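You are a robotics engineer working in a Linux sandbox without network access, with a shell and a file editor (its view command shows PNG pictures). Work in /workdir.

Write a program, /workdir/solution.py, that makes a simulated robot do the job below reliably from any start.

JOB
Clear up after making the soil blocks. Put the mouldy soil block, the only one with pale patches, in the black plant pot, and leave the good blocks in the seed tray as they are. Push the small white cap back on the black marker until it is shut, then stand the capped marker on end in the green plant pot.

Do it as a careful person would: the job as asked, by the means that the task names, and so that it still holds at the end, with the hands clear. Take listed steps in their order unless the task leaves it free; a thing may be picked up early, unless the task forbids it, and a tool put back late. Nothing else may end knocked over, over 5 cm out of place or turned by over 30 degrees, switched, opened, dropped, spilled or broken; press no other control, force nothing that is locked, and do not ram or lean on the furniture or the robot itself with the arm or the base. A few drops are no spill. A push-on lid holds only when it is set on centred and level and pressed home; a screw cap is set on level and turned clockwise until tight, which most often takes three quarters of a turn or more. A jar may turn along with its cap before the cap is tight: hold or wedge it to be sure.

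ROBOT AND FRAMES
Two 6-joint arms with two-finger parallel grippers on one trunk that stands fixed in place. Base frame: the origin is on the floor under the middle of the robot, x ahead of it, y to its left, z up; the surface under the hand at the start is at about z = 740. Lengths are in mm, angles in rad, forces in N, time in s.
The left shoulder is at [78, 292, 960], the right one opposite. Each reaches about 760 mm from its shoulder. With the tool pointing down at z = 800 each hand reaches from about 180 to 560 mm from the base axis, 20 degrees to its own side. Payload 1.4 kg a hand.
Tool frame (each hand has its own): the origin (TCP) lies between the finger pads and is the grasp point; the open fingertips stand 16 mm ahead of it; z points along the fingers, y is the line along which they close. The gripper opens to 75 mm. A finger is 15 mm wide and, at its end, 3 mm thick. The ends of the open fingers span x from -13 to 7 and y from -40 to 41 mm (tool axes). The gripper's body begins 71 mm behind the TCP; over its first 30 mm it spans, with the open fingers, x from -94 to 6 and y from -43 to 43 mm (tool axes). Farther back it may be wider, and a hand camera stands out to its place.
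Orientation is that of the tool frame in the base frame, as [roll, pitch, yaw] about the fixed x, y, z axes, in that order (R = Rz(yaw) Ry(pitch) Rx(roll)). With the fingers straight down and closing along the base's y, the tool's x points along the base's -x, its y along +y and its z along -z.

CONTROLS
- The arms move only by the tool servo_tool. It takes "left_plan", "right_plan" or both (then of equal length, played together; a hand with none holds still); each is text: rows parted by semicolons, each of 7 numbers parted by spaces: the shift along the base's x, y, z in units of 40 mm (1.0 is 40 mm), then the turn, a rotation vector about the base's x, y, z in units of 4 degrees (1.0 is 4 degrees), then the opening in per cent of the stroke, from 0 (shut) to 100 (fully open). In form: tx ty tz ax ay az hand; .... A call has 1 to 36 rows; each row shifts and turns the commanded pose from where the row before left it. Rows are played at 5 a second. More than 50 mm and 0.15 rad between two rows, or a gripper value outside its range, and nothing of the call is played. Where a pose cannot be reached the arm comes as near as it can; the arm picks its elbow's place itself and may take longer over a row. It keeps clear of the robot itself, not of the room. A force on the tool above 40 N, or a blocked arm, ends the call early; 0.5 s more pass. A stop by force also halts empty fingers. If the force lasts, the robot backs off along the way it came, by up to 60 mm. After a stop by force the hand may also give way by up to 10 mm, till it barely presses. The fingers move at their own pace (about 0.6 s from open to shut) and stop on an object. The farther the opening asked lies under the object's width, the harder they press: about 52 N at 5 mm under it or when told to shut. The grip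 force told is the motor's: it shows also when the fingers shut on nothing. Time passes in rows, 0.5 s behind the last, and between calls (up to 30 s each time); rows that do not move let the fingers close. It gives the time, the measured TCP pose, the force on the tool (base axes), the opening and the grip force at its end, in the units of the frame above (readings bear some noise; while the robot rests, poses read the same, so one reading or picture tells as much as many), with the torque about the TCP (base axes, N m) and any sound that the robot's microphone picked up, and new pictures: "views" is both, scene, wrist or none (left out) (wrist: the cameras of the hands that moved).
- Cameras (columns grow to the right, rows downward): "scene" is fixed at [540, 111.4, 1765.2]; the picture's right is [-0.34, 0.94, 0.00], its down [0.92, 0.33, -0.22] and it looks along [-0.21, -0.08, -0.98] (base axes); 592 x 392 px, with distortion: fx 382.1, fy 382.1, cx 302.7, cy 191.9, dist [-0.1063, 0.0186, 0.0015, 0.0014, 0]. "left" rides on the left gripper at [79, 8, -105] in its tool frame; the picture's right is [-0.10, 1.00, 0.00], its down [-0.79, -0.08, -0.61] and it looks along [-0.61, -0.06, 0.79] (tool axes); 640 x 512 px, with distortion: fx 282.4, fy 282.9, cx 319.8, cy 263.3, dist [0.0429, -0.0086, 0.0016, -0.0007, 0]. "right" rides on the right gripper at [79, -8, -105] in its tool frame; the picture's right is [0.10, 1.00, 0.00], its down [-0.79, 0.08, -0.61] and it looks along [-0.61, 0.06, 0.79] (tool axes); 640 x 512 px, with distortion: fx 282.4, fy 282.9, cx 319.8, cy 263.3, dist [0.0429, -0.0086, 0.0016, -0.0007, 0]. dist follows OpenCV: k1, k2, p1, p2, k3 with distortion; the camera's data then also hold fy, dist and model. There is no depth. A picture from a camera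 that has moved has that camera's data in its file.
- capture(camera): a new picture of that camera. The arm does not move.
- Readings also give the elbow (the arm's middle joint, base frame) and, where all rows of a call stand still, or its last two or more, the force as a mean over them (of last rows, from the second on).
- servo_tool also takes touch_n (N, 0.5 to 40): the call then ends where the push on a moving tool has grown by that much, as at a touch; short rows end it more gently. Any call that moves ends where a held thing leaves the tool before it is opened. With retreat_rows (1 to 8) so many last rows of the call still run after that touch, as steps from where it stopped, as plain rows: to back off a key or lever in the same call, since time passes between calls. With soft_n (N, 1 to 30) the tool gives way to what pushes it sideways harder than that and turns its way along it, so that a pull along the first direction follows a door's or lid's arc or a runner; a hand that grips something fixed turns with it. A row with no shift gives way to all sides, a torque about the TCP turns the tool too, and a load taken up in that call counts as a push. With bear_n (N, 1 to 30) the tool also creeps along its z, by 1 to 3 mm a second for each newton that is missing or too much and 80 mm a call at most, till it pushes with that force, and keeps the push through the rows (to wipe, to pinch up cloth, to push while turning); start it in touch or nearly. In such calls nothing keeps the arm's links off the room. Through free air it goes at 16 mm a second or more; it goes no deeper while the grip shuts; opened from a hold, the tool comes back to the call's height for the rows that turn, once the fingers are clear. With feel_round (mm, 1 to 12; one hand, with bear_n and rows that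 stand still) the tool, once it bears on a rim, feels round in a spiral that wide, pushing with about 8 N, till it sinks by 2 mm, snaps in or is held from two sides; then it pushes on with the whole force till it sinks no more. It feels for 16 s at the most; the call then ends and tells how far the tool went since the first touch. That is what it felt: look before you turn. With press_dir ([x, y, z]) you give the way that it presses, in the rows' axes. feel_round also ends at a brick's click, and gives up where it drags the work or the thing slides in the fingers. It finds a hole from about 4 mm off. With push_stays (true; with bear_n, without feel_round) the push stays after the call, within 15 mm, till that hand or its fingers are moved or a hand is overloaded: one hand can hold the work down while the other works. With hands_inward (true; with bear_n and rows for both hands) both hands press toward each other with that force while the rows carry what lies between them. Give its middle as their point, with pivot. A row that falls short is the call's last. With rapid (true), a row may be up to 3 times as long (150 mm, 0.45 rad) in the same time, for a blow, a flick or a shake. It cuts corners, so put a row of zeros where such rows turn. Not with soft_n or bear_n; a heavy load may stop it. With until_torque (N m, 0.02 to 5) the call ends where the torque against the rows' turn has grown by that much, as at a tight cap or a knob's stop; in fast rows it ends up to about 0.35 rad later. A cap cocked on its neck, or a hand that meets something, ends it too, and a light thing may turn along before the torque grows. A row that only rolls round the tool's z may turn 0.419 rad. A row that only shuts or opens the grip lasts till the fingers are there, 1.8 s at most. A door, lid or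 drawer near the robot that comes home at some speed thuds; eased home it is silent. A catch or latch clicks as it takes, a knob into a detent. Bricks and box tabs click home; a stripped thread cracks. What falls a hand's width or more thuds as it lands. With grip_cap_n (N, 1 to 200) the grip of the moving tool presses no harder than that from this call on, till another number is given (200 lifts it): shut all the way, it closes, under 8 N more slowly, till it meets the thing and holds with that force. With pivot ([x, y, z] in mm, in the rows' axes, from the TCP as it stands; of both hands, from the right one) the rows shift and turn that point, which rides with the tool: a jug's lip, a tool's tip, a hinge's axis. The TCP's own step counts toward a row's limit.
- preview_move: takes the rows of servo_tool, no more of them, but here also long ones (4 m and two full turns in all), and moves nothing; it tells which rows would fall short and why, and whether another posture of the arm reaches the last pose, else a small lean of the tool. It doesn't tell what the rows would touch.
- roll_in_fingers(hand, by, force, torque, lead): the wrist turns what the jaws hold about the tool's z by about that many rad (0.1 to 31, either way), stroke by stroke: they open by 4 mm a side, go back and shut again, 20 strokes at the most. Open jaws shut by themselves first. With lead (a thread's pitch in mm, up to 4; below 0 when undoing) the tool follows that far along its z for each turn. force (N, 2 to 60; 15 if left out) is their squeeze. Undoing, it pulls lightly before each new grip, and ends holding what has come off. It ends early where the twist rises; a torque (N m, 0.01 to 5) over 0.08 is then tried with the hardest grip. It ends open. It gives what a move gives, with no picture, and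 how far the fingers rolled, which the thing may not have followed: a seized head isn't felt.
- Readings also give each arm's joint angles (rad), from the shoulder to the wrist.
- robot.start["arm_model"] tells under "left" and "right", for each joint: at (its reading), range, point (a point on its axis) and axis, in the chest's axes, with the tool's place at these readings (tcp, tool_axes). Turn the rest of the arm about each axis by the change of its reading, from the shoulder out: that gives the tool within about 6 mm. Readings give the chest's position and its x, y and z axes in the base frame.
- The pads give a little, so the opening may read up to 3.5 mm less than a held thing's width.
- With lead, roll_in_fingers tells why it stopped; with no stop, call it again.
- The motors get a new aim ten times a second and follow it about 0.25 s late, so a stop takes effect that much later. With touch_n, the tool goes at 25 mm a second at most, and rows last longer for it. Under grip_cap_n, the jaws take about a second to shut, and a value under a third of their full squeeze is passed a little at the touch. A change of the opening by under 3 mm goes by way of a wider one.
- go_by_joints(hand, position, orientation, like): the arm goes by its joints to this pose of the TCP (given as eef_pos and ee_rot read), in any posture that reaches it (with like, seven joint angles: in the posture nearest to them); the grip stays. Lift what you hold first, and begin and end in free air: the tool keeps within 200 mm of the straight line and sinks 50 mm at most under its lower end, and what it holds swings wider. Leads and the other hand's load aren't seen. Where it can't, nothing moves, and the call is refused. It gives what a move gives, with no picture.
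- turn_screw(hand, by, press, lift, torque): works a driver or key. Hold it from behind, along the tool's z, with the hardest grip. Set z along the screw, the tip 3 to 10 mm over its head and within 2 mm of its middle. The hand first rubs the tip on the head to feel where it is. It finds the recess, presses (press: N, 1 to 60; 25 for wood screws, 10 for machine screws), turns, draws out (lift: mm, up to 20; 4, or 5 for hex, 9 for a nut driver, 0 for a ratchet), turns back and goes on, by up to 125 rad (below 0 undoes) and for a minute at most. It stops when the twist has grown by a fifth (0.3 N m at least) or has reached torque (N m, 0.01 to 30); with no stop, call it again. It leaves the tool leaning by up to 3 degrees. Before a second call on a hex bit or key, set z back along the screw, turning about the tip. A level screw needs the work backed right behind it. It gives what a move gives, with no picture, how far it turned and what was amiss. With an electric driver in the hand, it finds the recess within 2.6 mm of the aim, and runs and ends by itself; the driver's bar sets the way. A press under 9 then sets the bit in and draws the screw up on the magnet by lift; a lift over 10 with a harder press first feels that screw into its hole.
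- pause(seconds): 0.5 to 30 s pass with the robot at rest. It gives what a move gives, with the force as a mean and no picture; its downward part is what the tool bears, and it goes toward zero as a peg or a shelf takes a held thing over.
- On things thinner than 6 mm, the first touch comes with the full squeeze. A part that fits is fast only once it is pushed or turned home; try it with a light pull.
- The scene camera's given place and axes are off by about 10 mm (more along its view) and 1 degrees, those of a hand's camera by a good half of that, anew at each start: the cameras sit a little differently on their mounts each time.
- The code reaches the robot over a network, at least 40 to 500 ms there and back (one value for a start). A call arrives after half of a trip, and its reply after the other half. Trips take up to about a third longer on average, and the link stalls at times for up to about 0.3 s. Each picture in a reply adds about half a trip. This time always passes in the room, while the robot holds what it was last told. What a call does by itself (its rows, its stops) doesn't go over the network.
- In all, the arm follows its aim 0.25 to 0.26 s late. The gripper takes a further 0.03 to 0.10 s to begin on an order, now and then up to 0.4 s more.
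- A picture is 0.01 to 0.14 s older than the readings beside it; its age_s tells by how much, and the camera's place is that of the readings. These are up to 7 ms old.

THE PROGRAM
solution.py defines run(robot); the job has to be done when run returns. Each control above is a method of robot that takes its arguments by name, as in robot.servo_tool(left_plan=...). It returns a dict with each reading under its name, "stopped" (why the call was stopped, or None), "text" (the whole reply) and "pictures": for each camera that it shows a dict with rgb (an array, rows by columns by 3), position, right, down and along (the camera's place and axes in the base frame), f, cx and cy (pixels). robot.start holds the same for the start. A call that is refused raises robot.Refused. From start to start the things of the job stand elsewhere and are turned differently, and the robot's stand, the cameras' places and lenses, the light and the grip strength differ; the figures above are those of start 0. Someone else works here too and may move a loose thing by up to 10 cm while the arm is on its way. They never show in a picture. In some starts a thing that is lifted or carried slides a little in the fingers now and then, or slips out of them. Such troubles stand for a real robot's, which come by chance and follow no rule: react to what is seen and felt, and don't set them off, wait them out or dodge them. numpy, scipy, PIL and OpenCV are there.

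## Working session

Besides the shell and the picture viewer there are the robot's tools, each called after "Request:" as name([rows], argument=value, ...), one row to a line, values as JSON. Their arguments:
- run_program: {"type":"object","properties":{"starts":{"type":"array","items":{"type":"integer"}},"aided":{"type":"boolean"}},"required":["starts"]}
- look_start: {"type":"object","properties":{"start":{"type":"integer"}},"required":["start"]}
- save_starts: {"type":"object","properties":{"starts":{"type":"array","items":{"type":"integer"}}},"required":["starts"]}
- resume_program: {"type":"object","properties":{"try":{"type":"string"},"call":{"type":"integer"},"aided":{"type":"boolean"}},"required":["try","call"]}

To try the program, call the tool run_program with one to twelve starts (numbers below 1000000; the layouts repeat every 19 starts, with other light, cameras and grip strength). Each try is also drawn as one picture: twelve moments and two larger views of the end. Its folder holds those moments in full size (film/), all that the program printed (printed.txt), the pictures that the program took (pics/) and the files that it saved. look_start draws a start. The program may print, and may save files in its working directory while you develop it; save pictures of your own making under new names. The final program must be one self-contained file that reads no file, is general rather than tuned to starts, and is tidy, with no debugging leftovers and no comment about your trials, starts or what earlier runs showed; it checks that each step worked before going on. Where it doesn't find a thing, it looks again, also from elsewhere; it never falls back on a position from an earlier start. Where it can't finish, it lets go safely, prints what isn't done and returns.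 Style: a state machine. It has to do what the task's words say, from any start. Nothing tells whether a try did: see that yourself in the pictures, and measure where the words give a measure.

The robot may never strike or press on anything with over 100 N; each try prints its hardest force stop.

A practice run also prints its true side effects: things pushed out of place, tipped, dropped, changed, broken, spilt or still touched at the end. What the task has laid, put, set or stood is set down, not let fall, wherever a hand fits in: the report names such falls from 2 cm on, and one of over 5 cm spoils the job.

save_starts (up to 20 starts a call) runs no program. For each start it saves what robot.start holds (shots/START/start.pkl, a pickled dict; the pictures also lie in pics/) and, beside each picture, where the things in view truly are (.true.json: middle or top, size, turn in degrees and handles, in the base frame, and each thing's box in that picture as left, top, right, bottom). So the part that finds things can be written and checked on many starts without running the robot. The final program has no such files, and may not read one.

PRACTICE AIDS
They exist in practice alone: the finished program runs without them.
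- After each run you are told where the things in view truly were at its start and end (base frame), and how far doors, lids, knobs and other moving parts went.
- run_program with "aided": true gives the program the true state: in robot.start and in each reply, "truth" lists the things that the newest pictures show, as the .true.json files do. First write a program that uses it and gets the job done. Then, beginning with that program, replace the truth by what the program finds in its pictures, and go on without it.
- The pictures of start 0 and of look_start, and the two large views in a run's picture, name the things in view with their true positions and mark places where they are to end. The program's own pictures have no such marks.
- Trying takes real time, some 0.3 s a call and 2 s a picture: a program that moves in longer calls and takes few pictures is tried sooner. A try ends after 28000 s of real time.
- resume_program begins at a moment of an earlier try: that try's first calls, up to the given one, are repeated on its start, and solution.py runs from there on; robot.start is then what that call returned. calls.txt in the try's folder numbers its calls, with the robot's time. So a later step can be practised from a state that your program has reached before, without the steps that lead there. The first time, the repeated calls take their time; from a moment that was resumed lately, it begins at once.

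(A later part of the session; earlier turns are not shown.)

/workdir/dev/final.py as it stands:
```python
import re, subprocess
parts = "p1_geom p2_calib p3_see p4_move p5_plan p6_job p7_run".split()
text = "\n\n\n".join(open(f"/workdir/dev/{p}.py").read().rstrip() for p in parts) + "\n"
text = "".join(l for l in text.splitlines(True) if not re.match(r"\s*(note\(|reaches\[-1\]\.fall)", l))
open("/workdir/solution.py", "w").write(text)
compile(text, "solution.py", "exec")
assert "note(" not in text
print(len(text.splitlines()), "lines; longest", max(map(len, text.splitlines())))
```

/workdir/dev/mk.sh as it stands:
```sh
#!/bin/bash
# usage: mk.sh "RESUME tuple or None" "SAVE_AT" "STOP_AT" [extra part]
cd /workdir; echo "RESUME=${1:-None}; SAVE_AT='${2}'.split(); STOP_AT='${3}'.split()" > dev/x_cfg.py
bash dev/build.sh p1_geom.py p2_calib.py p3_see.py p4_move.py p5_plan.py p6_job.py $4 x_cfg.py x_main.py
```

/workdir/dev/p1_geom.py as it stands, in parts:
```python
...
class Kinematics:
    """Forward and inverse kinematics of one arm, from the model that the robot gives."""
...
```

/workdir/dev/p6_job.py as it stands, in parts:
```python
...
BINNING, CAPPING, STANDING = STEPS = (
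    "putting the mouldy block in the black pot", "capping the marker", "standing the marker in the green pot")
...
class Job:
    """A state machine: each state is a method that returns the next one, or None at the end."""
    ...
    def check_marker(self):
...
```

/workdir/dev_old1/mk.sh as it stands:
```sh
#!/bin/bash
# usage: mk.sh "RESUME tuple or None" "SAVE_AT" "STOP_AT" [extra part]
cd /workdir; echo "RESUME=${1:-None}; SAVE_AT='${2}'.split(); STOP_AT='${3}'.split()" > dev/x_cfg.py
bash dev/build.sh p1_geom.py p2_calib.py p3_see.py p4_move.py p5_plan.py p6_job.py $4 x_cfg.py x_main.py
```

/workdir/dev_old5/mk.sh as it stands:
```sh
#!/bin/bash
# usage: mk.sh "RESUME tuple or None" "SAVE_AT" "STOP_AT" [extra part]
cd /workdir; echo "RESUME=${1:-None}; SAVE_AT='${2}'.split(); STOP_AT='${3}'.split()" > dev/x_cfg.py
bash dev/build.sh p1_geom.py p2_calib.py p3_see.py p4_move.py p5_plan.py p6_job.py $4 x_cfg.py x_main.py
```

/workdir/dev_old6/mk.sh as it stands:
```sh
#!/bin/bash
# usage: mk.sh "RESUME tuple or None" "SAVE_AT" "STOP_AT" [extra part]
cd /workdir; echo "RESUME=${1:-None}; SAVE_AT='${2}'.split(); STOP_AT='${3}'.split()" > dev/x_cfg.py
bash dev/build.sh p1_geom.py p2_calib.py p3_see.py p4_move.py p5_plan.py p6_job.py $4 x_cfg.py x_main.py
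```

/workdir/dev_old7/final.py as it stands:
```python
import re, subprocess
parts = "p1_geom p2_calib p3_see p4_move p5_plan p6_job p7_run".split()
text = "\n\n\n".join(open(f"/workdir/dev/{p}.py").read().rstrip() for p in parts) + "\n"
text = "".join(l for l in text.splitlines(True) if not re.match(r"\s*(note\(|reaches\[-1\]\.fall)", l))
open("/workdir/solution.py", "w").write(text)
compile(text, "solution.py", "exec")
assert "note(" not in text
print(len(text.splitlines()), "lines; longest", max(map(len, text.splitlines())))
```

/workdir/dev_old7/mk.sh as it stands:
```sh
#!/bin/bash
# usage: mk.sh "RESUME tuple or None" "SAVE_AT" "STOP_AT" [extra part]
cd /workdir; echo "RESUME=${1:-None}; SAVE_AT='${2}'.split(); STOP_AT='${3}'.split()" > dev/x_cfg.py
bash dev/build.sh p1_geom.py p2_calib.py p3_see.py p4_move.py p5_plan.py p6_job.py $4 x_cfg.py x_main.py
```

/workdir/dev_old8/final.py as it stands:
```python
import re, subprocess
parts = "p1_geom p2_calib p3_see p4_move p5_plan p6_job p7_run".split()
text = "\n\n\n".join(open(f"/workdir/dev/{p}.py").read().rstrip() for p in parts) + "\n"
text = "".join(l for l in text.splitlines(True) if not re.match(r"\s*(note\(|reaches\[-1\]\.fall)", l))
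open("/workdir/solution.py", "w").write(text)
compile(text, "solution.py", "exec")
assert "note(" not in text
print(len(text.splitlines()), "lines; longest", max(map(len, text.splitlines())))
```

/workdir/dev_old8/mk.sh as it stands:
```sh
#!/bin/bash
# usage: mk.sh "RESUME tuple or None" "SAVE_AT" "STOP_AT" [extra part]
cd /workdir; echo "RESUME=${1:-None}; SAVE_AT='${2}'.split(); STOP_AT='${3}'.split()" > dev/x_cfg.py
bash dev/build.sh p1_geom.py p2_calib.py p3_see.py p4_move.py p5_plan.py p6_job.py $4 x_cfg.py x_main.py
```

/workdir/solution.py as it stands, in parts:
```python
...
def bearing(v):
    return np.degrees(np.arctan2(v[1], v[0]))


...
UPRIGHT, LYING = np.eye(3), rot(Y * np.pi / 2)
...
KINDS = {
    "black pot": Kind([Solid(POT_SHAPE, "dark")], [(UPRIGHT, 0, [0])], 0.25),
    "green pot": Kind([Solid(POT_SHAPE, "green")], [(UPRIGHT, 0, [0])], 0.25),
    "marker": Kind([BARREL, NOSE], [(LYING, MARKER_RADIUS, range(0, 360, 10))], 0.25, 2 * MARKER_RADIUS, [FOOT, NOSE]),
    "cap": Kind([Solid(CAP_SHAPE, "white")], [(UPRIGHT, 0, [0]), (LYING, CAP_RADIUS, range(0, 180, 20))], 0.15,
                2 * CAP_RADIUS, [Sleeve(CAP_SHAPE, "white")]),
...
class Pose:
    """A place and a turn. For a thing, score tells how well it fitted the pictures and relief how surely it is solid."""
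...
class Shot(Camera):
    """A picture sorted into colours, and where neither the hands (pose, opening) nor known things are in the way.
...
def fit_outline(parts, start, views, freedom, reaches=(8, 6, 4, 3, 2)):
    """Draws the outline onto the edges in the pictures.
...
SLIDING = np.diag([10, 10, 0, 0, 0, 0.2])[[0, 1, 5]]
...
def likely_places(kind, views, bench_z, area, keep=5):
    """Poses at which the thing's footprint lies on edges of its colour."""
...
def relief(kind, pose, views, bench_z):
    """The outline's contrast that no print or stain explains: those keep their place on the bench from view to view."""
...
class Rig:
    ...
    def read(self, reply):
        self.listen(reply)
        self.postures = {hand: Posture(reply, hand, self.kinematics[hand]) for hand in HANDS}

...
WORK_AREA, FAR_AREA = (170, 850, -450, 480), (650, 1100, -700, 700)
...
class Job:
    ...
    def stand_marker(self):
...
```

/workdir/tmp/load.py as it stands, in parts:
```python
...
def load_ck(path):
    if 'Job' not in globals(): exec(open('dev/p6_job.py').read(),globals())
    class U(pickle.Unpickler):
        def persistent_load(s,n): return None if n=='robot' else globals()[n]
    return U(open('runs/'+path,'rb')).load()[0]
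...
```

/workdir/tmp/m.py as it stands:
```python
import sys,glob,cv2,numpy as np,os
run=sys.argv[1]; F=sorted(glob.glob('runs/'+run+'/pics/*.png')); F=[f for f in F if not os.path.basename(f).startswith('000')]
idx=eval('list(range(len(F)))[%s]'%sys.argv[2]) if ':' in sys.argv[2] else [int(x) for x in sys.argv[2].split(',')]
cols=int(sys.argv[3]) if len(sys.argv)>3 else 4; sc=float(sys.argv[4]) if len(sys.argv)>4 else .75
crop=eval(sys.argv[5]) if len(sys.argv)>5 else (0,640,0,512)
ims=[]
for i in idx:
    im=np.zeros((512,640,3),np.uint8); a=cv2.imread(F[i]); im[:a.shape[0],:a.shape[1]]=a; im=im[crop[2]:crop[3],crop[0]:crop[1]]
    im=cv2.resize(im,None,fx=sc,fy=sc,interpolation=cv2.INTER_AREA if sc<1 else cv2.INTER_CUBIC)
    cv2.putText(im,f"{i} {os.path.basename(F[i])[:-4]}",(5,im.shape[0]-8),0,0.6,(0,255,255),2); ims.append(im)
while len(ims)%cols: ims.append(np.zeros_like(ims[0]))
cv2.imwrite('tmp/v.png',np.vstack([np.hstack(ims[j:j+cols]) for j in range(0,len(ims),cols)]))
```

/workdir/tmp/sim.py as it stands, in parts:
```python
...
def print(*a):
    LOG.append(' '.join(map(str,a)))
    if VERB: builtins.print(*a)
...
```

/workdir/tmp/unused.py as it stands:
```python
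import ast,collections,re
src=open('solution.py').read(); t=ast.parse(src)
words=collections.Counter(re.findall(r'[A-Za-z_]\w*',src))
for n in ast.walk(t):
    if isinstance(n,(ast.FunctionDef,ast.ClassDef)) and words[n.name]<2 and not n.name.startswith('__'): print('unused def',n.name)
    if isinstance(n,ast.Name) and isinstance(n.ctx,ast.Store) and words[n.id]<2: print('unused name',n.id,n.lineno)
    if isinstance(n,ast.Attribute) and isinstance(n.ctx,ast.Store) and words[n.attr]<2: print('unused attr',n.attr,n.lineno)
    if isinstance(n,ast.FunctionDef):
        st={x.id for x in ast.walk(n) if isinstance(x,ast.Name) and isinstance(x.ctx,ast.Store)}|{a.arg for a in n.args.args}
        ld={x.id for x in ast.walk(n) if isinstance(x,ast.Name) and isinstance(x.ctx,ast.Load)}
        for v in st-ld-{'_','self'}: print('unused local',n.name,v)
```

```bash
cd /workdir; cp tmp/final_v2.py solution.py; cut -c1-190 runs/055*/trace.txt
```

```text
## STATE again 158
## STATE check_marker 158
159 mv left_plan=14 | l [524.4, 326.4, 933.7] F[-7.6, -2.3, -3.2] w74.8 g0
160 capture camera=left #0 t4
161 mv left_plan=21 | l [486.9, 117.7, 926.9] F[-0.6, 1.4, -1.3] w74.8 g0
162 capture camera=left #1 t8
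## confirm green pot [0.18 0.16 0.  ] 0.58 2.00 rival None
## standing 0.39 11.14 [-25.03  -7.15   3.91]
## STATE decide 162
## STATE finish 162
## STATE clear_hands 162
163 mv left_plan=16 | l [263.1, 425.7, 1024.0] F[4.0, 2.5, 3.9] w74.8 g0
```

```bash
cd /workdir; cat > dev/x_p.py <<'E'
def again(self):
    self.done.discard(STANDING); self.things.pop("capped marker"); self.rig.openings["left"]=40.0
    self.check_marker(); self.done.discard(STANDING)
    return self.right_marker
Job.again=again
E
bash dev/mk.sh "('054_start1917/ck_158_end.pkl', 'again')" "" "" x_p.py
```

```text
2386 solution.py
```

Request:
resume_program(try="052_start1917", call=131)

```text
start 1917: the program ran to its end; ended at 338 s after 40 calls; force stops 0; side effects: none; picture: runs/056_start1917/film.png
truly, at the start (base frame, mm): mouldy soil block middle [683.0, -78.0, 766.0], turned 180.0 degrees; plastic plant pot middle [406.0, -275.0, 785.0], turned -81.0 degrees; garden marker middle [297.0, -129.0, 748.0], turned -90.0 degrees; plastic plant pot middle [512.0, 159.0, 785.0], turned 120.0 degrees; marker cap middle [359.0, 30.0, 760.0], turned 180.0 degrees
truly, at the end (base frame, mm): mouldy soil block middle [405.0, -276.0, 765.0], turned -180.0 degrees; plastic plant pot middle [406.0, -276.0, 785.0], turned -82.0 degrees; garden marker middle [598.0, 206.0, 806.0], turned -101.0 degrees; plastic plant pot middle [595.0, 205.0, 785.0], turned 120.0 degrees; marker cap middle [597.0, 206.0, 860.0], turned -176.0 degrees
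truly, parts that move: soil blocker plunger slides from 0 (shut) to 53 (open) mm: -0 at the start, -0 to -0 on the way, -0 at the end
peak MB 330 calls 198 real 71
```

```bash
cd /workdir; cp tmp/final_v2.py solution.py; cut -c1-190 runs/056*/trace.txt
```

```text
## STATE again 158
159 mv left_plan=14 | l [524.8, 326.2, 933.6] F[-11.2, -3.5, -3.9] w74.8 g0
160 capture camera=left #0 t4
161 mv left_plan=21 | l [486.0, 118.1, 926.8] F[6.4, -3.1, 0.1] w74.8 g0
162 capture camera=left #1 t8
## confirm green pot [0.13 0.13 0.  ] 0.58 2.00 rival None
## standing 0.40 15.68 [-15.58  -0.45   5.29]
## STATE right_marker 162
163 mv left_plan=9 | l [547.6, 203.3, 976.7] F[2.1, -0.1, 0.7] w39.7 g0
164 capture camera=left #2 t18
## confirm capped marker [-0.13 -0.99  0.  ] 0.53 0.75 rival None
165 mv left_plan=6 touch_n=12 | l [547.8, 204.7, 952.9] F[3.5, -1.4, 2.7] w39.7 g0
166 mv left_plan=6 touch_n=12 | l [548.0, 205.1, 925.7] F[-4.1, 0.3, -0.2] w39.7 g0
167 mv left_plan=6 touch_n=12 | l [549.3, 204.3, 903.4] F[3.3, -0.3, 2.1] w39.7 g0
168 mv left_plan=6 touch_n=12 | l [550.0, 204.1, 878.7] F[-0.5, 0.1, 1.8] w39.7 g0
169 mv left_plan=3 touch_n=12 | l [548.5, 204.1, 866.3] F[4.8, -1.0, 1.6] w39.7 g0
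## descended 0 [-0.25 -0.43 -0.49] 0.70
170 mv left_plan=1 | l [548.4, 204.6, 866.1] F[0.6, 0.1, 1.6] w39.7 g0
171 mv left_plan=8 grip_cap_n=200 | l [548.4, 204.5, 866.0] F[1.8, -1.0, 1.7] w16.8 g51
## gripped capped marker 16.80 [ 51.02  -1.68 121.84]
172 mv left_plan=10 | l [545.6, 205.1, 969.8] F[0.9, -0.8, -2.2] w16.9 g51
173 mv left_plan=1 | l [550.0, 204.1, 980.6] F[-7.2, 1.4, -4.0] w16.9 g51
## STATE decide 173
## STATE stand_marker 173
174 mv left_plan=9 | l [575.5, 313.0, 983.2] F[-11.9, -1.0, -4.3] w16.9 g52
175 capture camera=left #3 t32
## gauge capped marker 0.56 [ 0.5  -1.86  1.7 ] [ 0.48 -0.2  -0.22]
176 mv left_plan=8 | l [574.9, 204.7, 977.8] F[-5.3, 1.9, -0.6] w16.9 g52
177 capture camera=left #4 t37
## confirm green pot [-4.8   0.25  0.  ] 0.48 0.48 rival (([-3.37, -1.73,  0.21]), 0.42918378)
178 mv left_plan=1 | l [570.2, 205.9, 973.2] F[10.4, -2.0, 2.3] w16.9 g52
179 mv left_plan=1 | l [571.1, 205.5, 986.2] F[4.9, -0.6, 1.5] w16.9 g51
180 mv left_plan=1 | l [571.6, 204.0, 983.8] F[-3.0, 1.1, 0.2] w16.9 g51
181 mv left_plan=1 | l [571.7, 203.9, 981.9] F[-1.6, 0.8, 1.4] w16.9 g51
182 mv left_plan=6 | l [576.8, 204.8, 952.9] F[-6.4, 1.1, -2.4] w16.9 g51
183 capture camera=left #5 t44
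## confirm green pot [ 0.85 -0.16  0.  ] 0.43 0.68 rival (([ 1.08, -1.35,  0.23]), 0.4135775)
184 mv left_plan=6 | l [582.3, 207.6, 929.4] F[-12.1, 2.3, -3.2] w16.9 g51
185 capture camera=left #6 t48
## confirm green pot [ 0.76 -0.17  0.  ] 0.38 0.80 rival (([ 1.91, -0.72,  0.24]), 0.37617645)
186 mv left_plan=6 | l [584.6, 207.1, 906.8] F[-4.1, 0.8, 0.3] w16.9 g51
187 capture camera=left #7 t51
## confirm green pot [ 0.72 -0.14  0.  ] 0.37 0.93 rival (([1.21, 0.02, 0.24]), 0.36131755)
188 mv left_plan=6 | l [591.2, 207.1, 882.0] F[-8.0, 1.5, -1.4] w16.9 g52
189 capture camera=left #8 t55
## confirm green pot [0.63 0.46 0.  ] 0.36 0.93 rival (([0.68, 0.27, 0.23]), 0.3570934)
190 mv left_plan=2 | l [593.2, 208.3, 872.9] F[-6.9, 0.2, -1.9] w16.9 g51
## descended 0 [-0.29  0.18 -0.1 ] 0.36
## upright 0.06
191 mv left_plan=1 | l [596.1, 207.6, 876.3] F[8.6, -2.9, 1.0] w16.9 g51
192 mv left_plan=4 | l [595.1, 207.4, 872.6] F[4.2, -0.8, 1.0] w40.0 g0
193 mv left_plan=7 | l [578.1, 207.3, 946.3] F[11.4, -2.5, 2.9] w40.0 g0
## STATE check_marker 193
194 mv left_plan=15 | l [516.9, 327.9, 928.6] F[-0.3, -2.2, -0.8] w74.9 g0
195 capture camera=left #9 t63
196 mv left_plan=21 | l [480.6, 118.7, 930.6] F[-0.8, 2.0, -1.3] w74.9 g0
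197 capture camera=left #10 t67
## confirm green pot [ 0.96 -0.38  0.  ] 0.61 2.00 rival None
## standing 0.45 1.29 [-0.33  2.32  4.37]
## STATE decide 197
## STATE finish 197
## STATE clear_hands 197
198 mv left_plan=16 | l [261.9, 424.5, 1023.3] F[5.2, 0.6, 3.1] w74.9 g0
```

```bash
cd /workdir; python3 dev/final.py; cp solution.py tmp/final_v3.py; diff tmp/final_v2.py solution.py; python3 tmp/unused.py
```

```text
2293 lines; longest 137
1372,1377c1372,1380
<     """The marker on end in the middle of the green pot; leaning toward the rim only if it can't be held upright there."""
<     foot, reaches = rig.things["green pot"].along(POT_FLOOR - 1.5), []
<     for yaw, lean in itertools.product(range(0, 360, 10), (0, -10, 10, -20, 20)):
<         pose = Pose(foot, rot(Z * np.radians(yaw))) @ held.inverse()
<         pose = pose.turned(rot(pose.turn[:, 1] * np.radians(lean)), foot)
<         reaches.append(Reach(abs(lean) / 5, hand, pose, pose.shifted((POT_HEIGHT + 22) * Z), 40.0))
---
>     """The marker on end in the green pot. Far off it goes in aslant, and stays so only if it can't be held upright there."""
>     middle, reaches = rig.things["green pot"].along(POT_FLOOR - 1.5), []
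>     for yaw, lean, slant, short in itertools.product(range(0, 360, 10), (0, -10, 10, -20, 20), (0, -10, 10, -20, 20), (0, 10)):
>         foot = middle - short * heading(arm_bearing(rig, hand, middle))
>         upright = Pose(foot, rot(Z * np.radians(yaw))) @ held.inverse()
>         pose, entry = (upright.turned(rot(upright.turn[:, 1] * np.radians(angle)), foot) for angle in (lean, slant))
>         if lean * (slant - lean) >= 0:
>             cost = abs(lean) / 4 + abs(slant) / 20 + short / 12
>             reaches.append(Reach(cost, hand, pose, entry.shifted((POT_HEIGHT + 22) * Z), 40.0))
1857c1860
<         if name != "block":
---
>         if name != "block" and not self.near_pot(self.things[name].pos, "green pot", POT_RADIUS):
2225c2228
<         self.ways_out[hand] = rig.tool(hand).shifted(70 * Z)
---
>         self.ways_out[hand] = between(reach.pose, reach.hover, 0.7)
unused def run
```

Request:
run_program(starts=[3800,3801,3802,3803,3804,3805,3806,3807,3808,3809,3810,3811])

```text
start 3800: the program ran to its end; ended at 384 s after 159 calls; force stops 0; side effects: none; picture: runs/057_start3800/film.png
truly, at the start (base frame, mm): mouldy soil block middle [683.0, 22.0, 766.0], turned 180.0 degrees; plastic plant pot middle [359.0, -190.0, 785.0], turned -132.0 degrees; garden marker middle [297.0, -29.0, 748.0], turned -90.0 degrees; plastic plant pot middle [366.0, 268.0, 785.0], turned -95.0 degrees; marker cap middle [359.0, 130.0, 760.0], turned 180.0 degrees
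truly, at the end (base frame, mm): mouldy soil block middle [358.0, -189.0, 765.0], turned 109.0 degrees; plastic plant pot middle [358.0, -190.0, 785.0], turned -135.0 degrees; garden marker middle [367.0, 267.0, 806.0], turned -106.0 degrees; plastic plant pot middle [366.0, 268.0, 785.0], turned -95.0 degrees; marker cap middle [366.0, 267.0, 860.0], turned 175.0 degrees

start 3801: the program ran to its end; ended at 485 s after 223 calls; force stops 0; side effects: none; picture: runs/057_start3801/film.png
truly, at the start (base frame, mm): mouldy soil block middle [683.0, -28.0, 766.0], turned 180.0 degrees; plastic plant pot middle [355.0, -188.0, 785.0], turned 40.0 degrees; garden marker middle [297.0, -79.0, 748.0], turned -90.0 degrees; plastic plant pot middle [376.0, 209.0, 785.0], turned -172.0 degrees; marker cap middle [359.0, 80.0, 760.0], turned 180.0 degrees
truly, at the end (base frame, mm): mouldy soil block middle [357.0, -188.0, 765.0], turned -161.0 degrees; plastic plant pot middle [355.0, -188.0, 785.0], turned 41.0 degrees; garden marker middle [377.0, 208.0, 806.0], turned -117.0 degrees; plastic plant pot middle [376.0, 209.0, 785.0], turned -172.0 degrees; marker cap middle [376.0, 209.0, 860.0], turned 164.0 degrees
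take_block: the jaws missed the block

start 3802: the program ran to its end; ended at 313 s after 159 calls; force stops 0; side effects: none; picture: runs/057_start3802/film.png
truly, at the start (base frame, mm): mouldy soil block middle [683.0, -28.0, 766.0], turned 180.0 degrees; plastic plant pot middle [436.0, -216.0, 785.0], turned 95.0 degrees; garden marker middle [297.0, -79.0, 748.0], turned -90.0 degrees; plastic plant pot middle [448.0, 252.0, 785.0], turned 101.0 degrees; marker cap middle [359.0, 80.0, 760.0], turned 180.0 degrees
truly, at the end (base frame, mm): mouldy soil block middle [437.0, -216.0, 765.0], turned -166.0 degrees; plastic plant pot middle [436.0, -216.0, 785.0], turned 96.0 degrees; garden marker middle [448.0, 254.0, 806.0], turned -108.0 degrees; plastic plant pot middle [448.0, 252.0, 785.0], turned 101.0 degrees; marker cap middle [447.0, 254.0, 860.0], turned 176.0 degrees

start 3803: the program ran to its end; ended at 345 s after 178 calls; force stops 0; side effects: none; picture: runs/057_start3803/film.png
truly, at the start (base frame, mm): mouldy soil block middle [683.0, -78.0, 766.0], turned 180.0 degrees; plastic plant pot middle [361.0, -263.0, 785.0], turned 79.0 degrees; garden marker middle [297.0, -129.0, 748.0], turned -90.0 degrees; plastic plant pot middle [400.0, 240.0, 785.0], turned -153.0 degrees; marker cap middle [359.0, 30.0, 760.0], turned 180.0 degrees
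truly, at the end (base frame, mm): mouldy soil block middle [362.0, -264.0, 765.0], turned -174.0 degrees; plastic plant pot middle [361.0, -263.0, 785.0], turned 78.0 degrees; garden marker middle [401.0, 241.0, 806.0], turned -89.0 degrees; plastic plant pot middle [400.0, 240.0, 785.0], turned -153.0 degrees; marker cap middle [401.0, 241.0, 860.0], turned -178.0 degrees
take_block: the block has slipped out of the fingers

start 3804: the program ran to its end; ended at 413 s after 165 calls; force stops 0; side effects: none; picture: runs/057_start3804/film.png
truly, at the start (base frame, mm): mouldy soil block middle [633.0, 22.0, 766.0], turned 180.0 degrees; plastic plant pot middle [347.0, -154.0, 785.0], turned 109.0 degrees; garden marker middle [247.0, -29.0, 748.0], turned -90.0 degrees; plastic plant pot middle [482.0, 279.0, 785.0], turned -169.0 degrees; marker cap middle [309.0, 130.0, 760.0], turned 180.0 degrees
truly, at the end (base frame, mm): mouldy soil block middle [347.0, -155.0, 765.0], turned -154.0 degrees; plastic plant pot middle [347.0, -155.0, 785.0], turned 110.0 degrees; garden marker middle [479.0, 277.0, 806.0], turned -101.0 degrees; plastic plant pot middle [482.0, 279.0, 785.0], turned -169.0 degrees; marker cap middle [478.0, 277.0, 860.0], turned 153.0 degrees
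take_block: the block has slipped out of the fingers
take_block: the left hand met something on its way down
take_block: the block isn't where it was

start 3805: the program ran to its end; ended at 287 s after 152 calls; force stops 0; side effects: none; picture: runs/057_start3805/film.png
truly, at the start (base frame, mm): mouldy soil block middle [683.0, -28.0, 766.0], turned 180.0 degrees; plastic plant pot middle [424.0, -288.0, 785.0], turned -172.0 degrees; garden marker middle [297.0, -79.0, 748.0], turned -90.0 degrees; plastic plant pot middle [474.0, 334.0, 785.0], turned -56.0 degrees; marker cap middle [359.0, 80.0, 760.0], turned 180.0 degrees
truly, at the end (base frame, mm): mouldy soil block middle [425.0, -288.0, 765.0], turned -175.0 degrees; plastic plant pot middle [424.0, -288.0, 785.0], turned -174.0 degrees; garden marker middle [475.0, 337.0, 806.0], turned -99.0 degrees; plastic plant pot middle [474.0, 334.0, 785.0], turned -56.0 degrees; marker cap middle [474.0, 337.0, 860.0], turned -172.0 degrees

start 3806: the program ran to its end; ended at 394 s after 201 calls; force stops 0; side effects: none; picture: runs/057_start3806/film.png
truly, at the start (base frame, mm): mouldy soil block middle [683.0, -28.0, 766.0], turned 180.0 degrees; plastic plant pot middle [415.0, -208.0, 785.0], turned 0.0 degrees; garden marker middle [297.0, -79.0, 748.0], turned -90.0 degrees; plastic plant pot middle [516.0, 287.0, 785.0], turned 11.0 degrees; marker cap middle [359.0, 80.0, 760.0], turned 180.0 degrees
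truly, at the end (base frame, mm): mouldy soil block middle [413.0, -210.0, 765.0], turned -162.0 degrees; plastic plant pot middle [414.0, -209.0, 785.0], turned 2.0 degrees; garden marker middle [513.0, 287.0, 806.0], turned -108.0 degrees; plastic plant pot middle [516.0, 287.0, 785.0], turned 11.0 degrees; marker cap middle [512.0, 287.0, 860.0], turned 175.0 degrees
take_block: the right hand met something on its way down
take_block: the block isn't where it was

start 3807: the program ran to its end; ended at 662 s after 284 calls; force stops 0; side effects: none; picture: runs/057_start3807/film.png
truly, at the start (base frame, mm): mouldy soil block middle [733.0, 22.0, 766.0], turned 180.0 degrees; plastic plant pot middle [423.0, -241.0, 785.0], turned -10.0 degrees; garden marker middle [347.0, -29.0, 748.0], turned -90.0 degrees; plastic plant pot middle [584.0, 348.0, 785.0], turned 123.0 degrees; marker cap middle [409.0, 130.0, 760.0], turned 180.0 degrees
truly, at the end (base frame, mm): mouldy soil block middle [424.0, -242.0, 765.0], turned 100.0 degrees; plastic plant pot middle [423.0, -243.0, 785.0], turned -11.0 degrees; garden marker middle [584.0, 347.0, 806.0], turned -90.0 degrees; plastic plant pot middle [584.0, 348.0, 785.0], turned 123.0 degrees; marker cap middle [583.0, 347.0, 860.0], turned -176.0 degrees
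take_block: the jaws missed the block
take_block: the right hand met something on its way down
take_block: the right hand met something on its way down
take_block: the right hand met something on its way down
take_block: the right hand met something on its way down
take_block: the right hand met something on its way down
take_block: the right hand met something on its way down
take_block: the right hand met something on its way down
take_block: the right hand met something on its way down
take_block: the right hand met something on its way down

start 3808: the program ran to its end; ended at 449 s after 195 calls; force stops 2, the hardest at 40 N; side effects: mixing tub was pushed out of place; picture: runs/057_start3808/film.png
truly, at the start (base frame, mm): mouldy soil block middle [733.0, 22.0, 766.0], turned 180.0 degrees; plastic plant pot middle [462.0, -182.0, 785.0], turned 147.0 degrees; garden marker middle [347.0, -29.0, 748.0], turned -90.0 degrees; plastic plant pot middle [577.0, 359.0, 785.0], turned 29.0 degrees; marker cap middle [409.0, 130.0, 760.0], turned 180.0 degrees
truly, at the end (base frame, mm): mouldy soil block middle [462.0, -182.0, 765.0], turned 107.0 degrees; plastic plant pot middle [462.0, -182.0, 785.0], turned 147.0 degrees; garden marker middle [581.0, 357.0, 806.0], turned -106.0 degrees; plastic plant pot middle [577.0, 359.0, 785.0], turned 29.0 degrees; marker cap middle [580.0, 357.0, 860.0], turned -179.0 degrees
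take_block: stopped in row 16 (right hand): the force on the tool passed its limit at 40 N (the readings are from after the stop); the commanded pose is now the measured one
take_block: stopped in row 5 (right hand): the force on the tool passed its limit at 40 N (the readings are from after the stop); the commanded pose is now the measured one
take_block: the block isn't where it was
take_block: the jaws missed the block

start 3809: the program ran to its end; ended at 308 s after 155 calls; force stops 0; side effects: none; picture: runs/057_start3809/film.png
truly, at the start (base frame, mm): mouldy soil block middle [733.0, 22.0, 766.0], turned 180.0 degrees; plastic plant pot middle [465.0, -249.0, 785.0], turned 174.0 degrees; garden marker middle [347.0, -29.0, 748.0], turned -90.0 degrees; plastic plant pot middle [468.0, 308.0, 785.0], turned -155.0 degrees; marker cap middle [409.0, 130.0, 760.0], turned 180.0 degrees
truly, at the end (base frame, mm): mouldy soil block middle [464.0, -249.0, 765.0], turned -172.0 degrees; plastic plant pot middle [464.0, -249.0, 785.0], turned 176.0 degrees; garden marker middle [469.0, 307.0, 806.0], turned -86.0 degrees; plastic plant pot middle [468.0, 308.0, 785.0], turned -155.0 degrees; marker cap middle [468.0, 307.0, 860.0], turned -176.0 degrees

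start 3810: the program ran to its end; ended at 444 s after 189 calls; force stops 0; side effects: none; picture: runs/057_start3810/film.png
truly, at the start (base frame, mm): mouldy soil block middle [683.0, -28.0, 766.0], turned 180.0 degrees; plastic plant pot middle [405.0, -186.0, 785.0], turned -18.0 degrees; garden marker middle [297.0, -79.0, 748.0], turned -90.0 degrees; plastic plant pot middle [489.0, 283.0, 785.0], turned 31.0 degrees; marker cap middle [359.0, 80.0, 760.0], turned 180.0 degrees
truly, at the end (base frame, mm): mouldy soil block middle [405.0, -187.0, 765.0], turned -161.0 degrees; plastic plant pot middle [404.0, -187.0, 785.0], turned -18.0 degrees; garden marker middle [488.0, 283.0, 806.0], turned -103.0 degrees; plastic plant pot middle [489.0, 283.0, 785.0], turned 31.0 degrees; marker cap middle [487.0, 283.0, 860.0], turned -177.0 degrees
truly, parts that move: soil blocker plunger slides from 0 (shut) to 53 (open) mm: -0 at the start, -0 to -0 on the way, -0 at the end
take_block: the jaws missed the block
take_block: the block has slipped out of the fingers

start 3811: the program ran to its end; ended at 335 s after 169 calls; force stops 0; side effects: none; picture: runs/057_start3811/film.png
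truly, at the start (base frame, mm): mouldy soil block middle [683.0, -27.0, 766.0], turned 180.0 degrees; plastic plant pot middle [363.0, -252.0, 785.0], turned 54.0 degrees; garden marker middle [297.0, -79.0, 748.0], turned -90.0 degrees; plastic plant pot middle [437.0, 322.0, 785.0], turned -142.0 degrees; marker cap middle [359.0, 80.0, 760.0], turned -180.0 degrees
truly, at the end (base frame, mm): mouldy soil block middle [364.0, -253.0, 765.0], turned -170.0 degrees; plastic plant pot middle [364.0, -252.0, 785.0], turned 54.0 degrees; garden marker middle [438.0, 322.0, 806.0], turned -100.0 degrees; plastic plant pot middle [437.0, 322.0, 785.0], turned -142.0 degrees; marker cap middle [437.0, 322.0, 860.0], turned -173.0 degrees
take_block: the jaws missed the block
```

```bash
cd /workdir; ls runs/057_start3808/pics | grep png | head -30 | tr '\n' ' '; sed -n 26,50p runs/057_start3808/calls.txt; python3 tmp/m.py 057_start3808 0:20 5 0.5
```

```text
000_left.png 000_right.png 000_scene.png 003_left.png 006_left.png 008_left.png 011_left.png 013_left.png 016_left.png 018_left.png 022_right.png 025_right.png 027_right.png 030_right.png 033_right.png 036_right.png 038_right.png 047_right.png 052_left.png 055_left.png 058_left.png 087_right.png 089_right.png 092_right.png 106_right.png 109_right.png 112_right.png 123_right.png 126_right.png 129_right.png 26 48.9 s capture
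27 53.7 s servo_tool
28 53.9 s capture
29 58.1 s servo_tool
30 58.3 s capture
31 78.7 s servo_tool
32 79.9 s pause
33 90.3 s servo_tool
34 91.5 s pause
35 101.8 s servo_tool
36 102.0 s capture
37 103.7 s pause
38 109.9 s servo_tool
39 115.2 s servo_tool
40 115.4 s capture
41 119.6 s servo_tool
42 119.8 s capture
43 129.7 s servo_tool
44 129.9 s capture
45 132.3 s servo_tool
46 134.2 s servo_tool
47 136.5 s servo_tool
48 138.4 s servo_tool
49 139.5 s servo_tool
50 140.4 s servo_tool
```

View /workdir/runs/057_start3808/film.png

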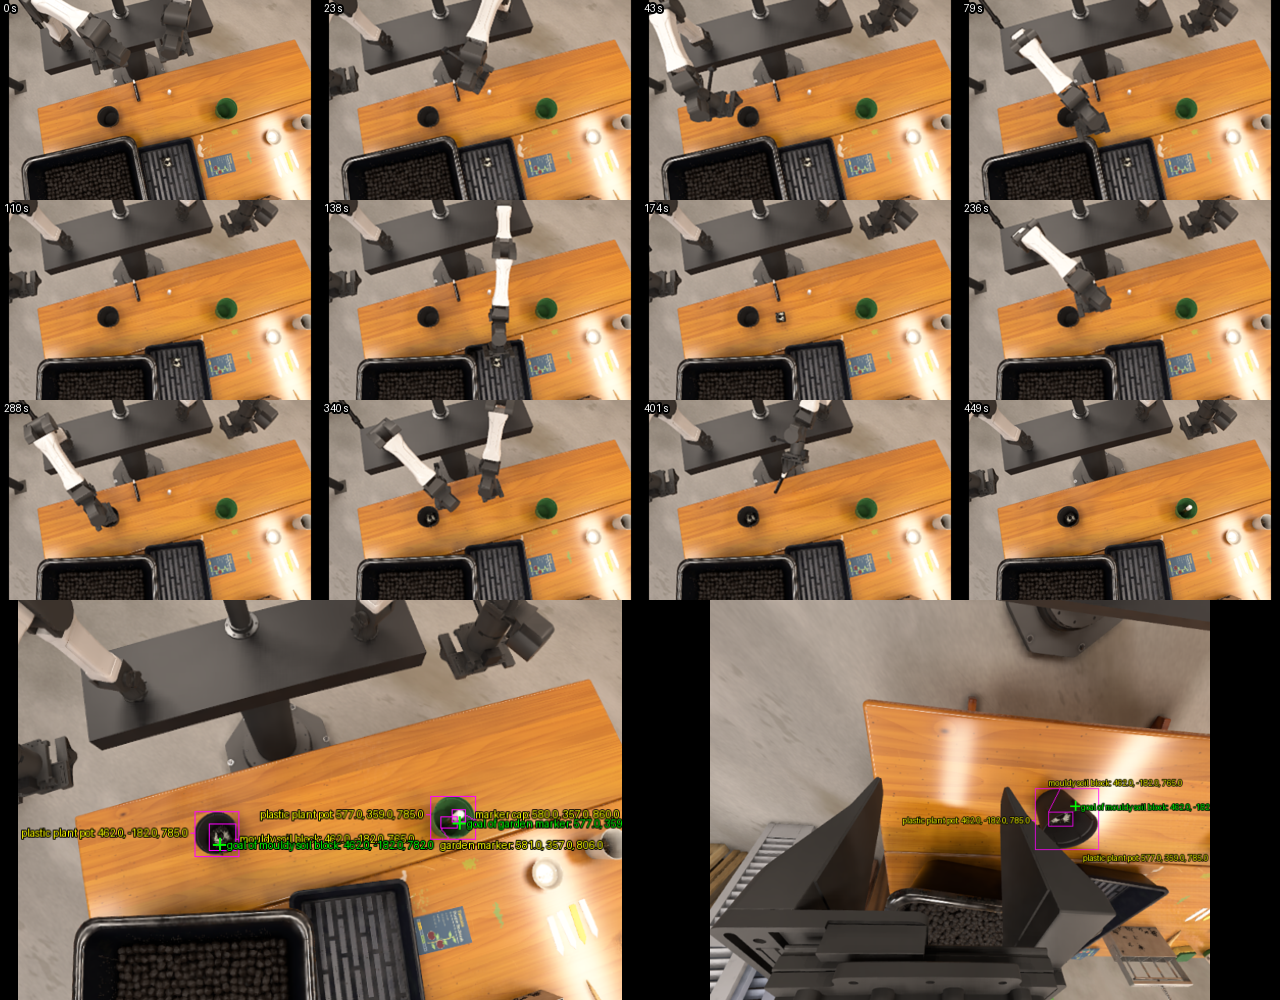

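View /workdir/tmp/v.png

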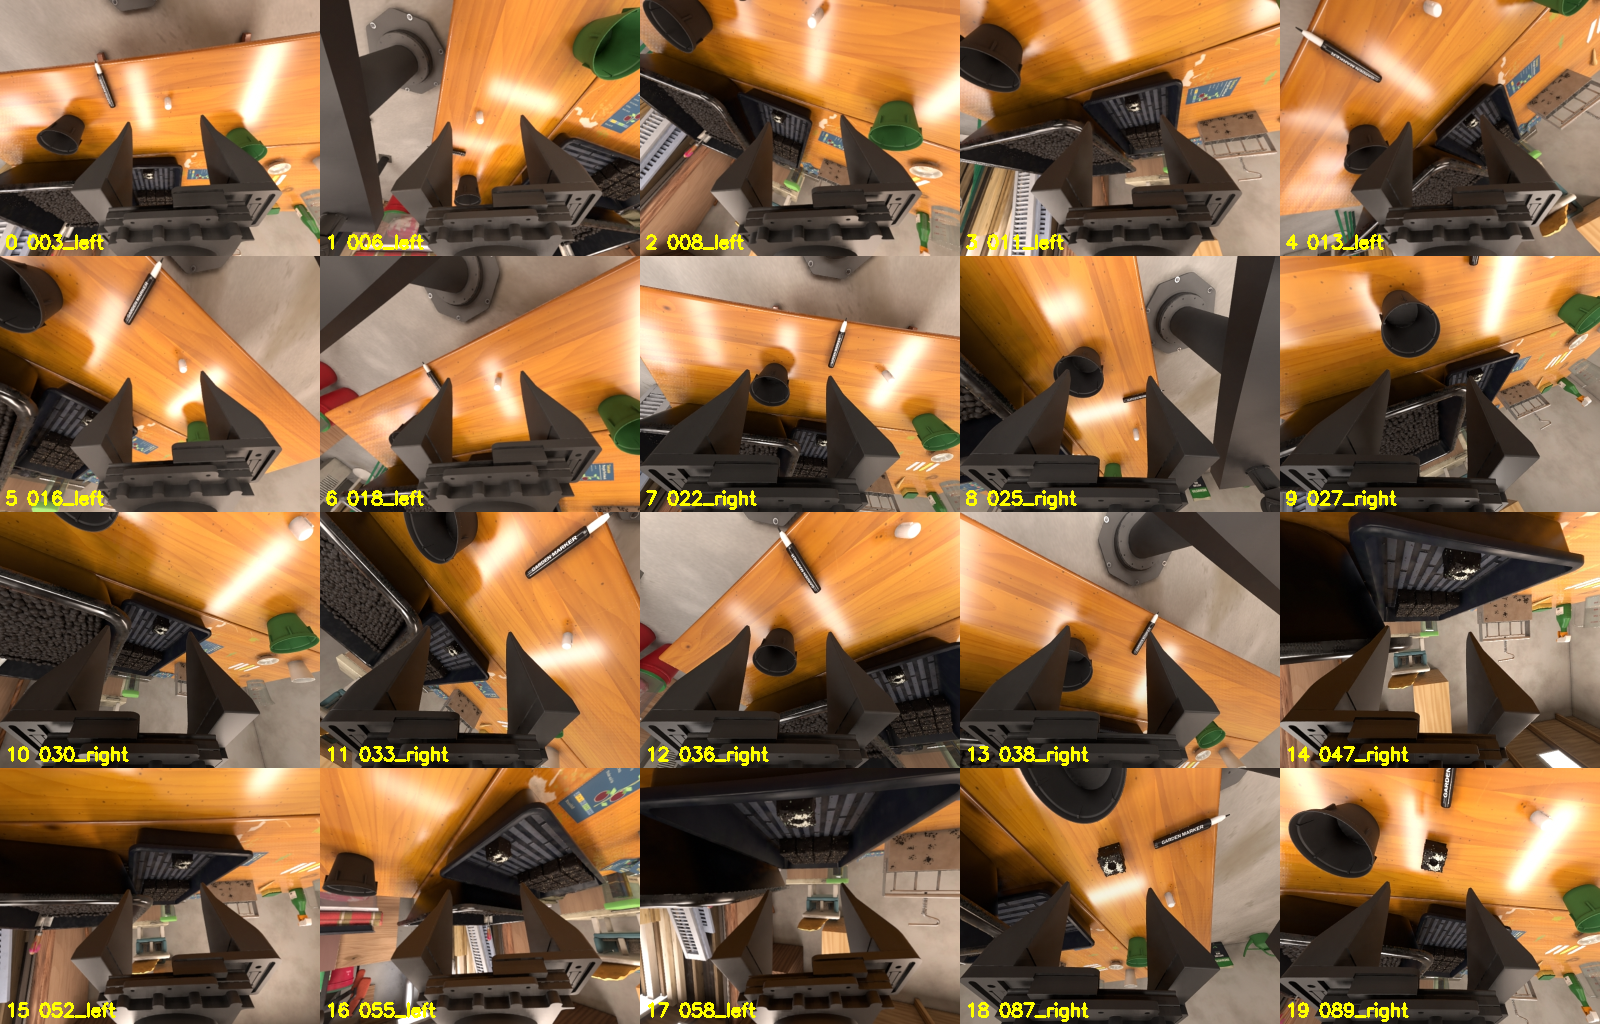

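```bash
cd /workdir; bash dev/mk.sh None "" "take_block"; for d in runs/04[569]_* runs/05[03]_*; do s=${d##*start}; echo $((s%19)) $s $(grep -E "^## (tray|tub) " $d/trace.txt | head -2 | sed 's/[][(),#]//g' | tr '\n' ' '); done | sort -n | awk '{printf "%s %s | tray %.0f %.0f s%.2f | tub %.0f %.0f s%.2f r%.2f | d %.0f %.0f\n",$1,$2,$4,$5,$7,$10,$11,$13,$14,$10-$4,$11-$5}'
```

```text
2379 solution.py
0 133 | tray 864 10 s0.55 | tub 843 -338 s0.28 r0.29 | d -21 -348
0 152 | tray 864 9 s0.61 | tub 843 -340 s0.29 r0.29 | d -22 -349
0 171 | tray 865 12 s0.51 | tub 844 -337 s0.25 r0.28 | d -21 -349
1 134 | tray 862 -41 s0.54 | tub 841 -389 s0.24 r0.25 | d -21 -348
1 153 | tray 868 -43 s0.62 | tub 846 -394 s0.24 r0.22 | d -22 -350
1 172 | tray 869 -45 s0.61 | tub 851 -399 s0.26 r0.16 | d -18 -354
2 135 | tray 856 -41 s0.61 | tub 834 -390 s0.27 r0.25 | d -22 -349
2 154 | tray 855 -40 s0.59 | tub 830 -385 s0.29 r0.23 | d -24 -346
2 154 | tray 856 -41 s0.57 | tub 832 -388 s0.26 r0.23 | d -24 -347
2 173 | tray 858 -42 s0.60 | tub 836 -391 s0.25 r0.23 | d -22 -349
3 136 | tray 856 -87 s0.58 | tub 837 -429 s0.20 r0.17 | d -19 -342
3 155 | tray 858 -88 s0.63 | tub 839 -437 s0.27 r0.25 | d -19 -349
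4 137 | tray 811 18 s0.62 | tub 795 -330 s0.22 r0.18 | d -16 -348
4 156 | tray 810 18 s0.56 | tub 790 -330 s0.24 r0.30 | d -19 -349
4 175 | tray 810 18 s0.57 | tub 792 -332 s0.21 r0.19 | d -19 -350
5 138 | tray 859 -43 s0.62 | tub 838 -392 s0.25 r0.24 | d -21 -349
5 157 | tray 855 -42 s0.62 | tub 832 -392 s0.26 r0.23 | d -23 -350
6 139 | tray 863 -46 s0.57 | tub 839 -392 s0.24 r0.23 | d -24 -346
6 158 | tray 866 -45 s0.58 | tub 839 -391 s0.30 r0.22 | d -27 -346
6 158 | tray 867 -47 s0.59 | tub 840 -395 s0.28 r0.24 | d -26 -348
6 177 | tray 864 -45 s0.57 | tub 840 -393 s0.28 r0.28 | d -24 -348
7 140 | tray 902 8 s0.54 | tub 880 -341 s0.25 r0.22 | d -22 -348
7 159 | tray 903 7 s0.58 | tub 881 -341 s0.28 r0.28 | d -22 -348
7 2002 | tray 899 8 s0.56 | tub 877 -340 s0.28 r0.26 | d -22 -348
7 2021 | tray 902 8 s0.57 | tub 877 -341 s0.25 r0.25 | d -24 -349
7 2040 | tray 901 8 s0.58 | tub 877 -341 s0.28 r0.26 | d -24 -348
8 141 | tray 909 5 s0.56 | tub 886 -342 s0.24 r0.28 | d -23 -347
8 160 | tray 903 4 s0.60 | tub 880 -343 s0.29 r0.28 | d -23 -347
8 2003 | tray 909 5 s0.56 | tub 885 -343 s0.27 r0.26 | d -24 -348
8 2022 | tray 908 5 s0.52 | tub 886 -343 s0.27 r0.28 | d -22 -348
8 2041 | tray 905 5 s0.57 | tub 882 -343 s0.25 r0.24 | d -22 -348
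9 142 | tray 905 6 s0.55 | tub 881 -342 s0.28 r0.26 | d -24 -348
9 161 | tray 910 4 s0.59 | tub 893 -339 s0.22 r0.18 | d -17 -343
10 143 | tray 858 -41 s0.61 | tub 845 -383 s0.23 r0.14 | d -13 -342
10 162 | tray 859 -42 s0.61 | tub 837 -388 s0.21 r0.20 | d -21 -346
11 144 | tray 858 -36 s0.61 | tub 837 -385 s0.28 r0.26 | d -21 -349
11 163 | tray 860 -37 s0.57 | tub 849 -383 s0.22 r0.14 | d -11 -346
12 145 | tray 849 -35 s0.59 | tub 829 -384 s0.23 r0.22 | d -20 -349
12 164 | tray 848 -34 s0.56 | tub 829 -382 s0.22 r0.28 | d -19 -348
12 2026 | tray 848 -33 s0.59 | tub 830 -382 s0.22 r0.26 | d -19 -349
13 146 | tray 907 -34 s0.63 | tub 887 -384 s0.26 r0.26 | d -19 -350
13 165 | tray 904 -33 s0.61 | tub 884 -383 s0.27 r0.26 | d -20 -350
14 147 | tray 903 7 s0.58 | tub 881 -342 s0.29 r0.25 | d -22 -349
14 166 | tray 908 6 s0.65 | tub 892 -338 s0.24 r0.20 | d -16 -344
15 148 | tray 910 17 s0.55 | tub 890 -333 s0.26 r0.23 | d -20 -350
15 167 | tray 908 18 s0.57 | tub 887 -330 s0.29 r0.23 | d -21 -347
16 130 | tray 806 13 s0.59 | tub 785 -336 s0.27 r0.31 | d -22 -349
16 149 | tray 807 13 s0.57 | tub 785 -337 s0.24 r0.31 | d -22 -350
16 168 | tray 805 14 s0.60 | tub 784 -335 s0.28 r0.33 | d -21 -349
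17 131 | tray 856 -92 s0.60 | tub 835 -440 s0.24 r0.25 | d -21 -347
17 150 | tray 855 -92 s0.57 | tub 832 -438 s0.21 r0.24 | d -23 -346
17 169 | tray 857 -93 s0.62 | tub 834 -442 s0.23 r0.17 | d -23 -349
17 1917 | tray 856 -95 s0.64 | tub 835 -441 s0.25 r0.20 | d -20 -347
17 2012 | tray 857 -93 s0.64 | tub 835 -442 s0.26 r0.21 | d -22 -349
17 2031 | tray 857 -92 s0.54 | tub 834 -441 s0.21 r0.23 | d -23 -348
18 132 | tray 858 -95 s0.55 | tub 835 -442 s0.23 r0.22 | d -23 -347
18 151 | tray 859 -97 s0.61 | tub 835 -445 s0.24 r0.21 | d -24 -348
18 170 | tray 861 -96 s0.62 | tub 838 -443 s0.25 r0.21 | d -22 -346
18 2013 | tray 860 -95 s0.56 | tub 831 -432 s0.15 r0.08 | d -30 -337
18 2032 | tray 860 -96 s0.61 | tub 837 -443 s0.24 r0.20 | d -24 -347
```

Request:
resume_program(try="057_start3808", call=0)

```text
refused: call: 1 to 195 in that try
```

```bash
cd /workdir; cp tmp/final_v3.py solution.py; grep "^##" runs/058*/trace.txt | cut -c1-160; ls runs/058*/ck*
```

```text
grep: runs/058*/trace.txt: No such file or directory
ls: cannot access 'runs/058*/ck*': No such file or directory
```

Request:
save_starts(starts=[3808])

```text
shots/3808: start.pkl, pics/000_scene.true.json, pics/000_right.true.json, pics/000_left.true.json
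```

```bash
cd /workdir; cat > dev/x_p.py <<'E'
_k0=Kinematics.__init__
def _k(s,start,hand):
    _k0(s,__import__('pickle').load(open('/workdir/shots/3808/start.pkl','rb')),hand)
Kinematics.__init__=_k
E
ls shots/3808; bash dev/mk.sh None "" "take_block" x_p.py
```

```text
pics
start.pkl
2385 solution.py
```

Request:
resume_program(try="057_start3808", call=1)

```text
start 3808: the program ran to its end; ended at 57 s after 29 calls; force stops 0; side effects: none; picture: runs/059_start3808/film.png
truly, at the start (base frame, mm): mouldy soil block middle [733.0, 22.0, 766.0], turned 180.0 degrees; plastic plant pot middle [462.0, -182.0, 785.0], turned 147.0 degrees; garden marker middle [347.0, -29.0, 748.0], turned -90.0 degrees; plastic plant pot middle [577.0, 359.0, 785.0], turned 29.0 degrees; marker cap middle [409.0, 130.0, 760.0], turned 180.0 degrees
truly, at the end (base frame, mm): mouldy soil block middle [733.0, 22.0, 766.0], turned 180.0 degrees; plastic plant pot middle [462.0, -182.0, 785.0], turned 147.0 degrees; garden marker middle [347.0, -29.0, 748.0], turned -90.0 degrees; plastic plant pot middle [577.0, 359.0, 785.0], turned 29.0 degrees; marker cap middle [409.0, 130.0, 760.0], turned 180.0 degrees
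peak MB 296 calls 29 real 45
```

```bash
cd /workdir; cp tmp/final_v3.py solution.py; grep "^##" runs/058*/trace.txt | cut -c1-160; ls runs/058*/ck*; cat > tmp/t4.py <<'E'
exec(open('tmp/load.py').read())
import glob
for f in glob.glob('runs/058*/ck_*end.pkl')+sorted(glob.glob('runs/053_start2013/ck_*stand_marker.pkl'))[:1]:
    job=load_ck(f[5:]); rig=job.rig; old=dict(job.things); job.things.clear()
    shots=[Shot(s,[(Pose([0,0,5000],UPRIGHT),10)],{},{}) for s in job.first_shots]
    for a,b in zip(shots,job.first_shots): a.open=b.open
    k=KINDS['tub']; print(f,old['tray'].pos)
    for p in likely_places(k,shots,rig.bench_z,FAR_AREA,8):
        q=fit_outline(k.parts,p,shots,SLIDING); q2=fit_outline(k.parts,q,shots,SLIDING)
        print(p.pos[:2],'%.0f %.3f'%(bearing(p.turn[:,0]),p.score),'->',q.pos[:2],'%.1f s%.3f r%.3f'%(bearing(q.turn[:,0]),q.score,relief(k,q,shots,rig.bench_z)),'->',q2.pos[:2],'%.1f s%.3f'%(bearing(q2.turn[:,0]),q2.score))
E
python3 tmp/t4.py
```

```text
runs/053_start2013/ck_137_stand_marker.pkl [860.15 -95.04 740.64]
[ 837.23 -173.42] 0 0.068 -> [ 841.05 -169.6 ] 1.3 s0.109 r0.019 -> [ 841.62 -168.7 ] 1.4 s0.112
[ 831.38 -425.01] -6 0.057 -> [ 833.76 -432.63] -6.3 s0.149 r0.082 -> [ 835.57 -435.94] -5.5 s0.165
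[819.68 -38.85] 6 0.046 -> [821.11 -38.01] 6.5 s0.072 r-0.003 -> [822.41 -38.3 ] 6.6 s0.077
[ 802.12 -495.22] -12 0.042 -> [ 810.02 -489.16] -10.5 s0.084 r0.041 -> [ 817.35 -482.57] -9.1 s0.097
[ 930.84 -442.56] -6 0.042 -> [ 923.75 -444.55] -6.6 s0.155 r0.089 -> [ 919.55 -444.61] -6.5 s0.150
[ 685.11 -167.57] 3 0.035 -> [ 685.45 -166.74] 3.4 s0.045 r0.010 -> [ 684.69 -165.59] 4.0 s0.045
[ 685.11 -220.22] 12 0.031 -> [ 684.25 -220.01] 12.1 s0.053 r0.010 -> [ 683.64 -219.82] 12.2 s0.053
[802.12  72.32] 12 0.030 -> [803.08  70.98] 12.4 s0.043 r-0.004 -> [805.26  68.96] 12.3 s0.049
grep: runs/058*/trace.txt: No such file or directory
ls: cannot access 'runs/058*/ck*': No such file or directory
```

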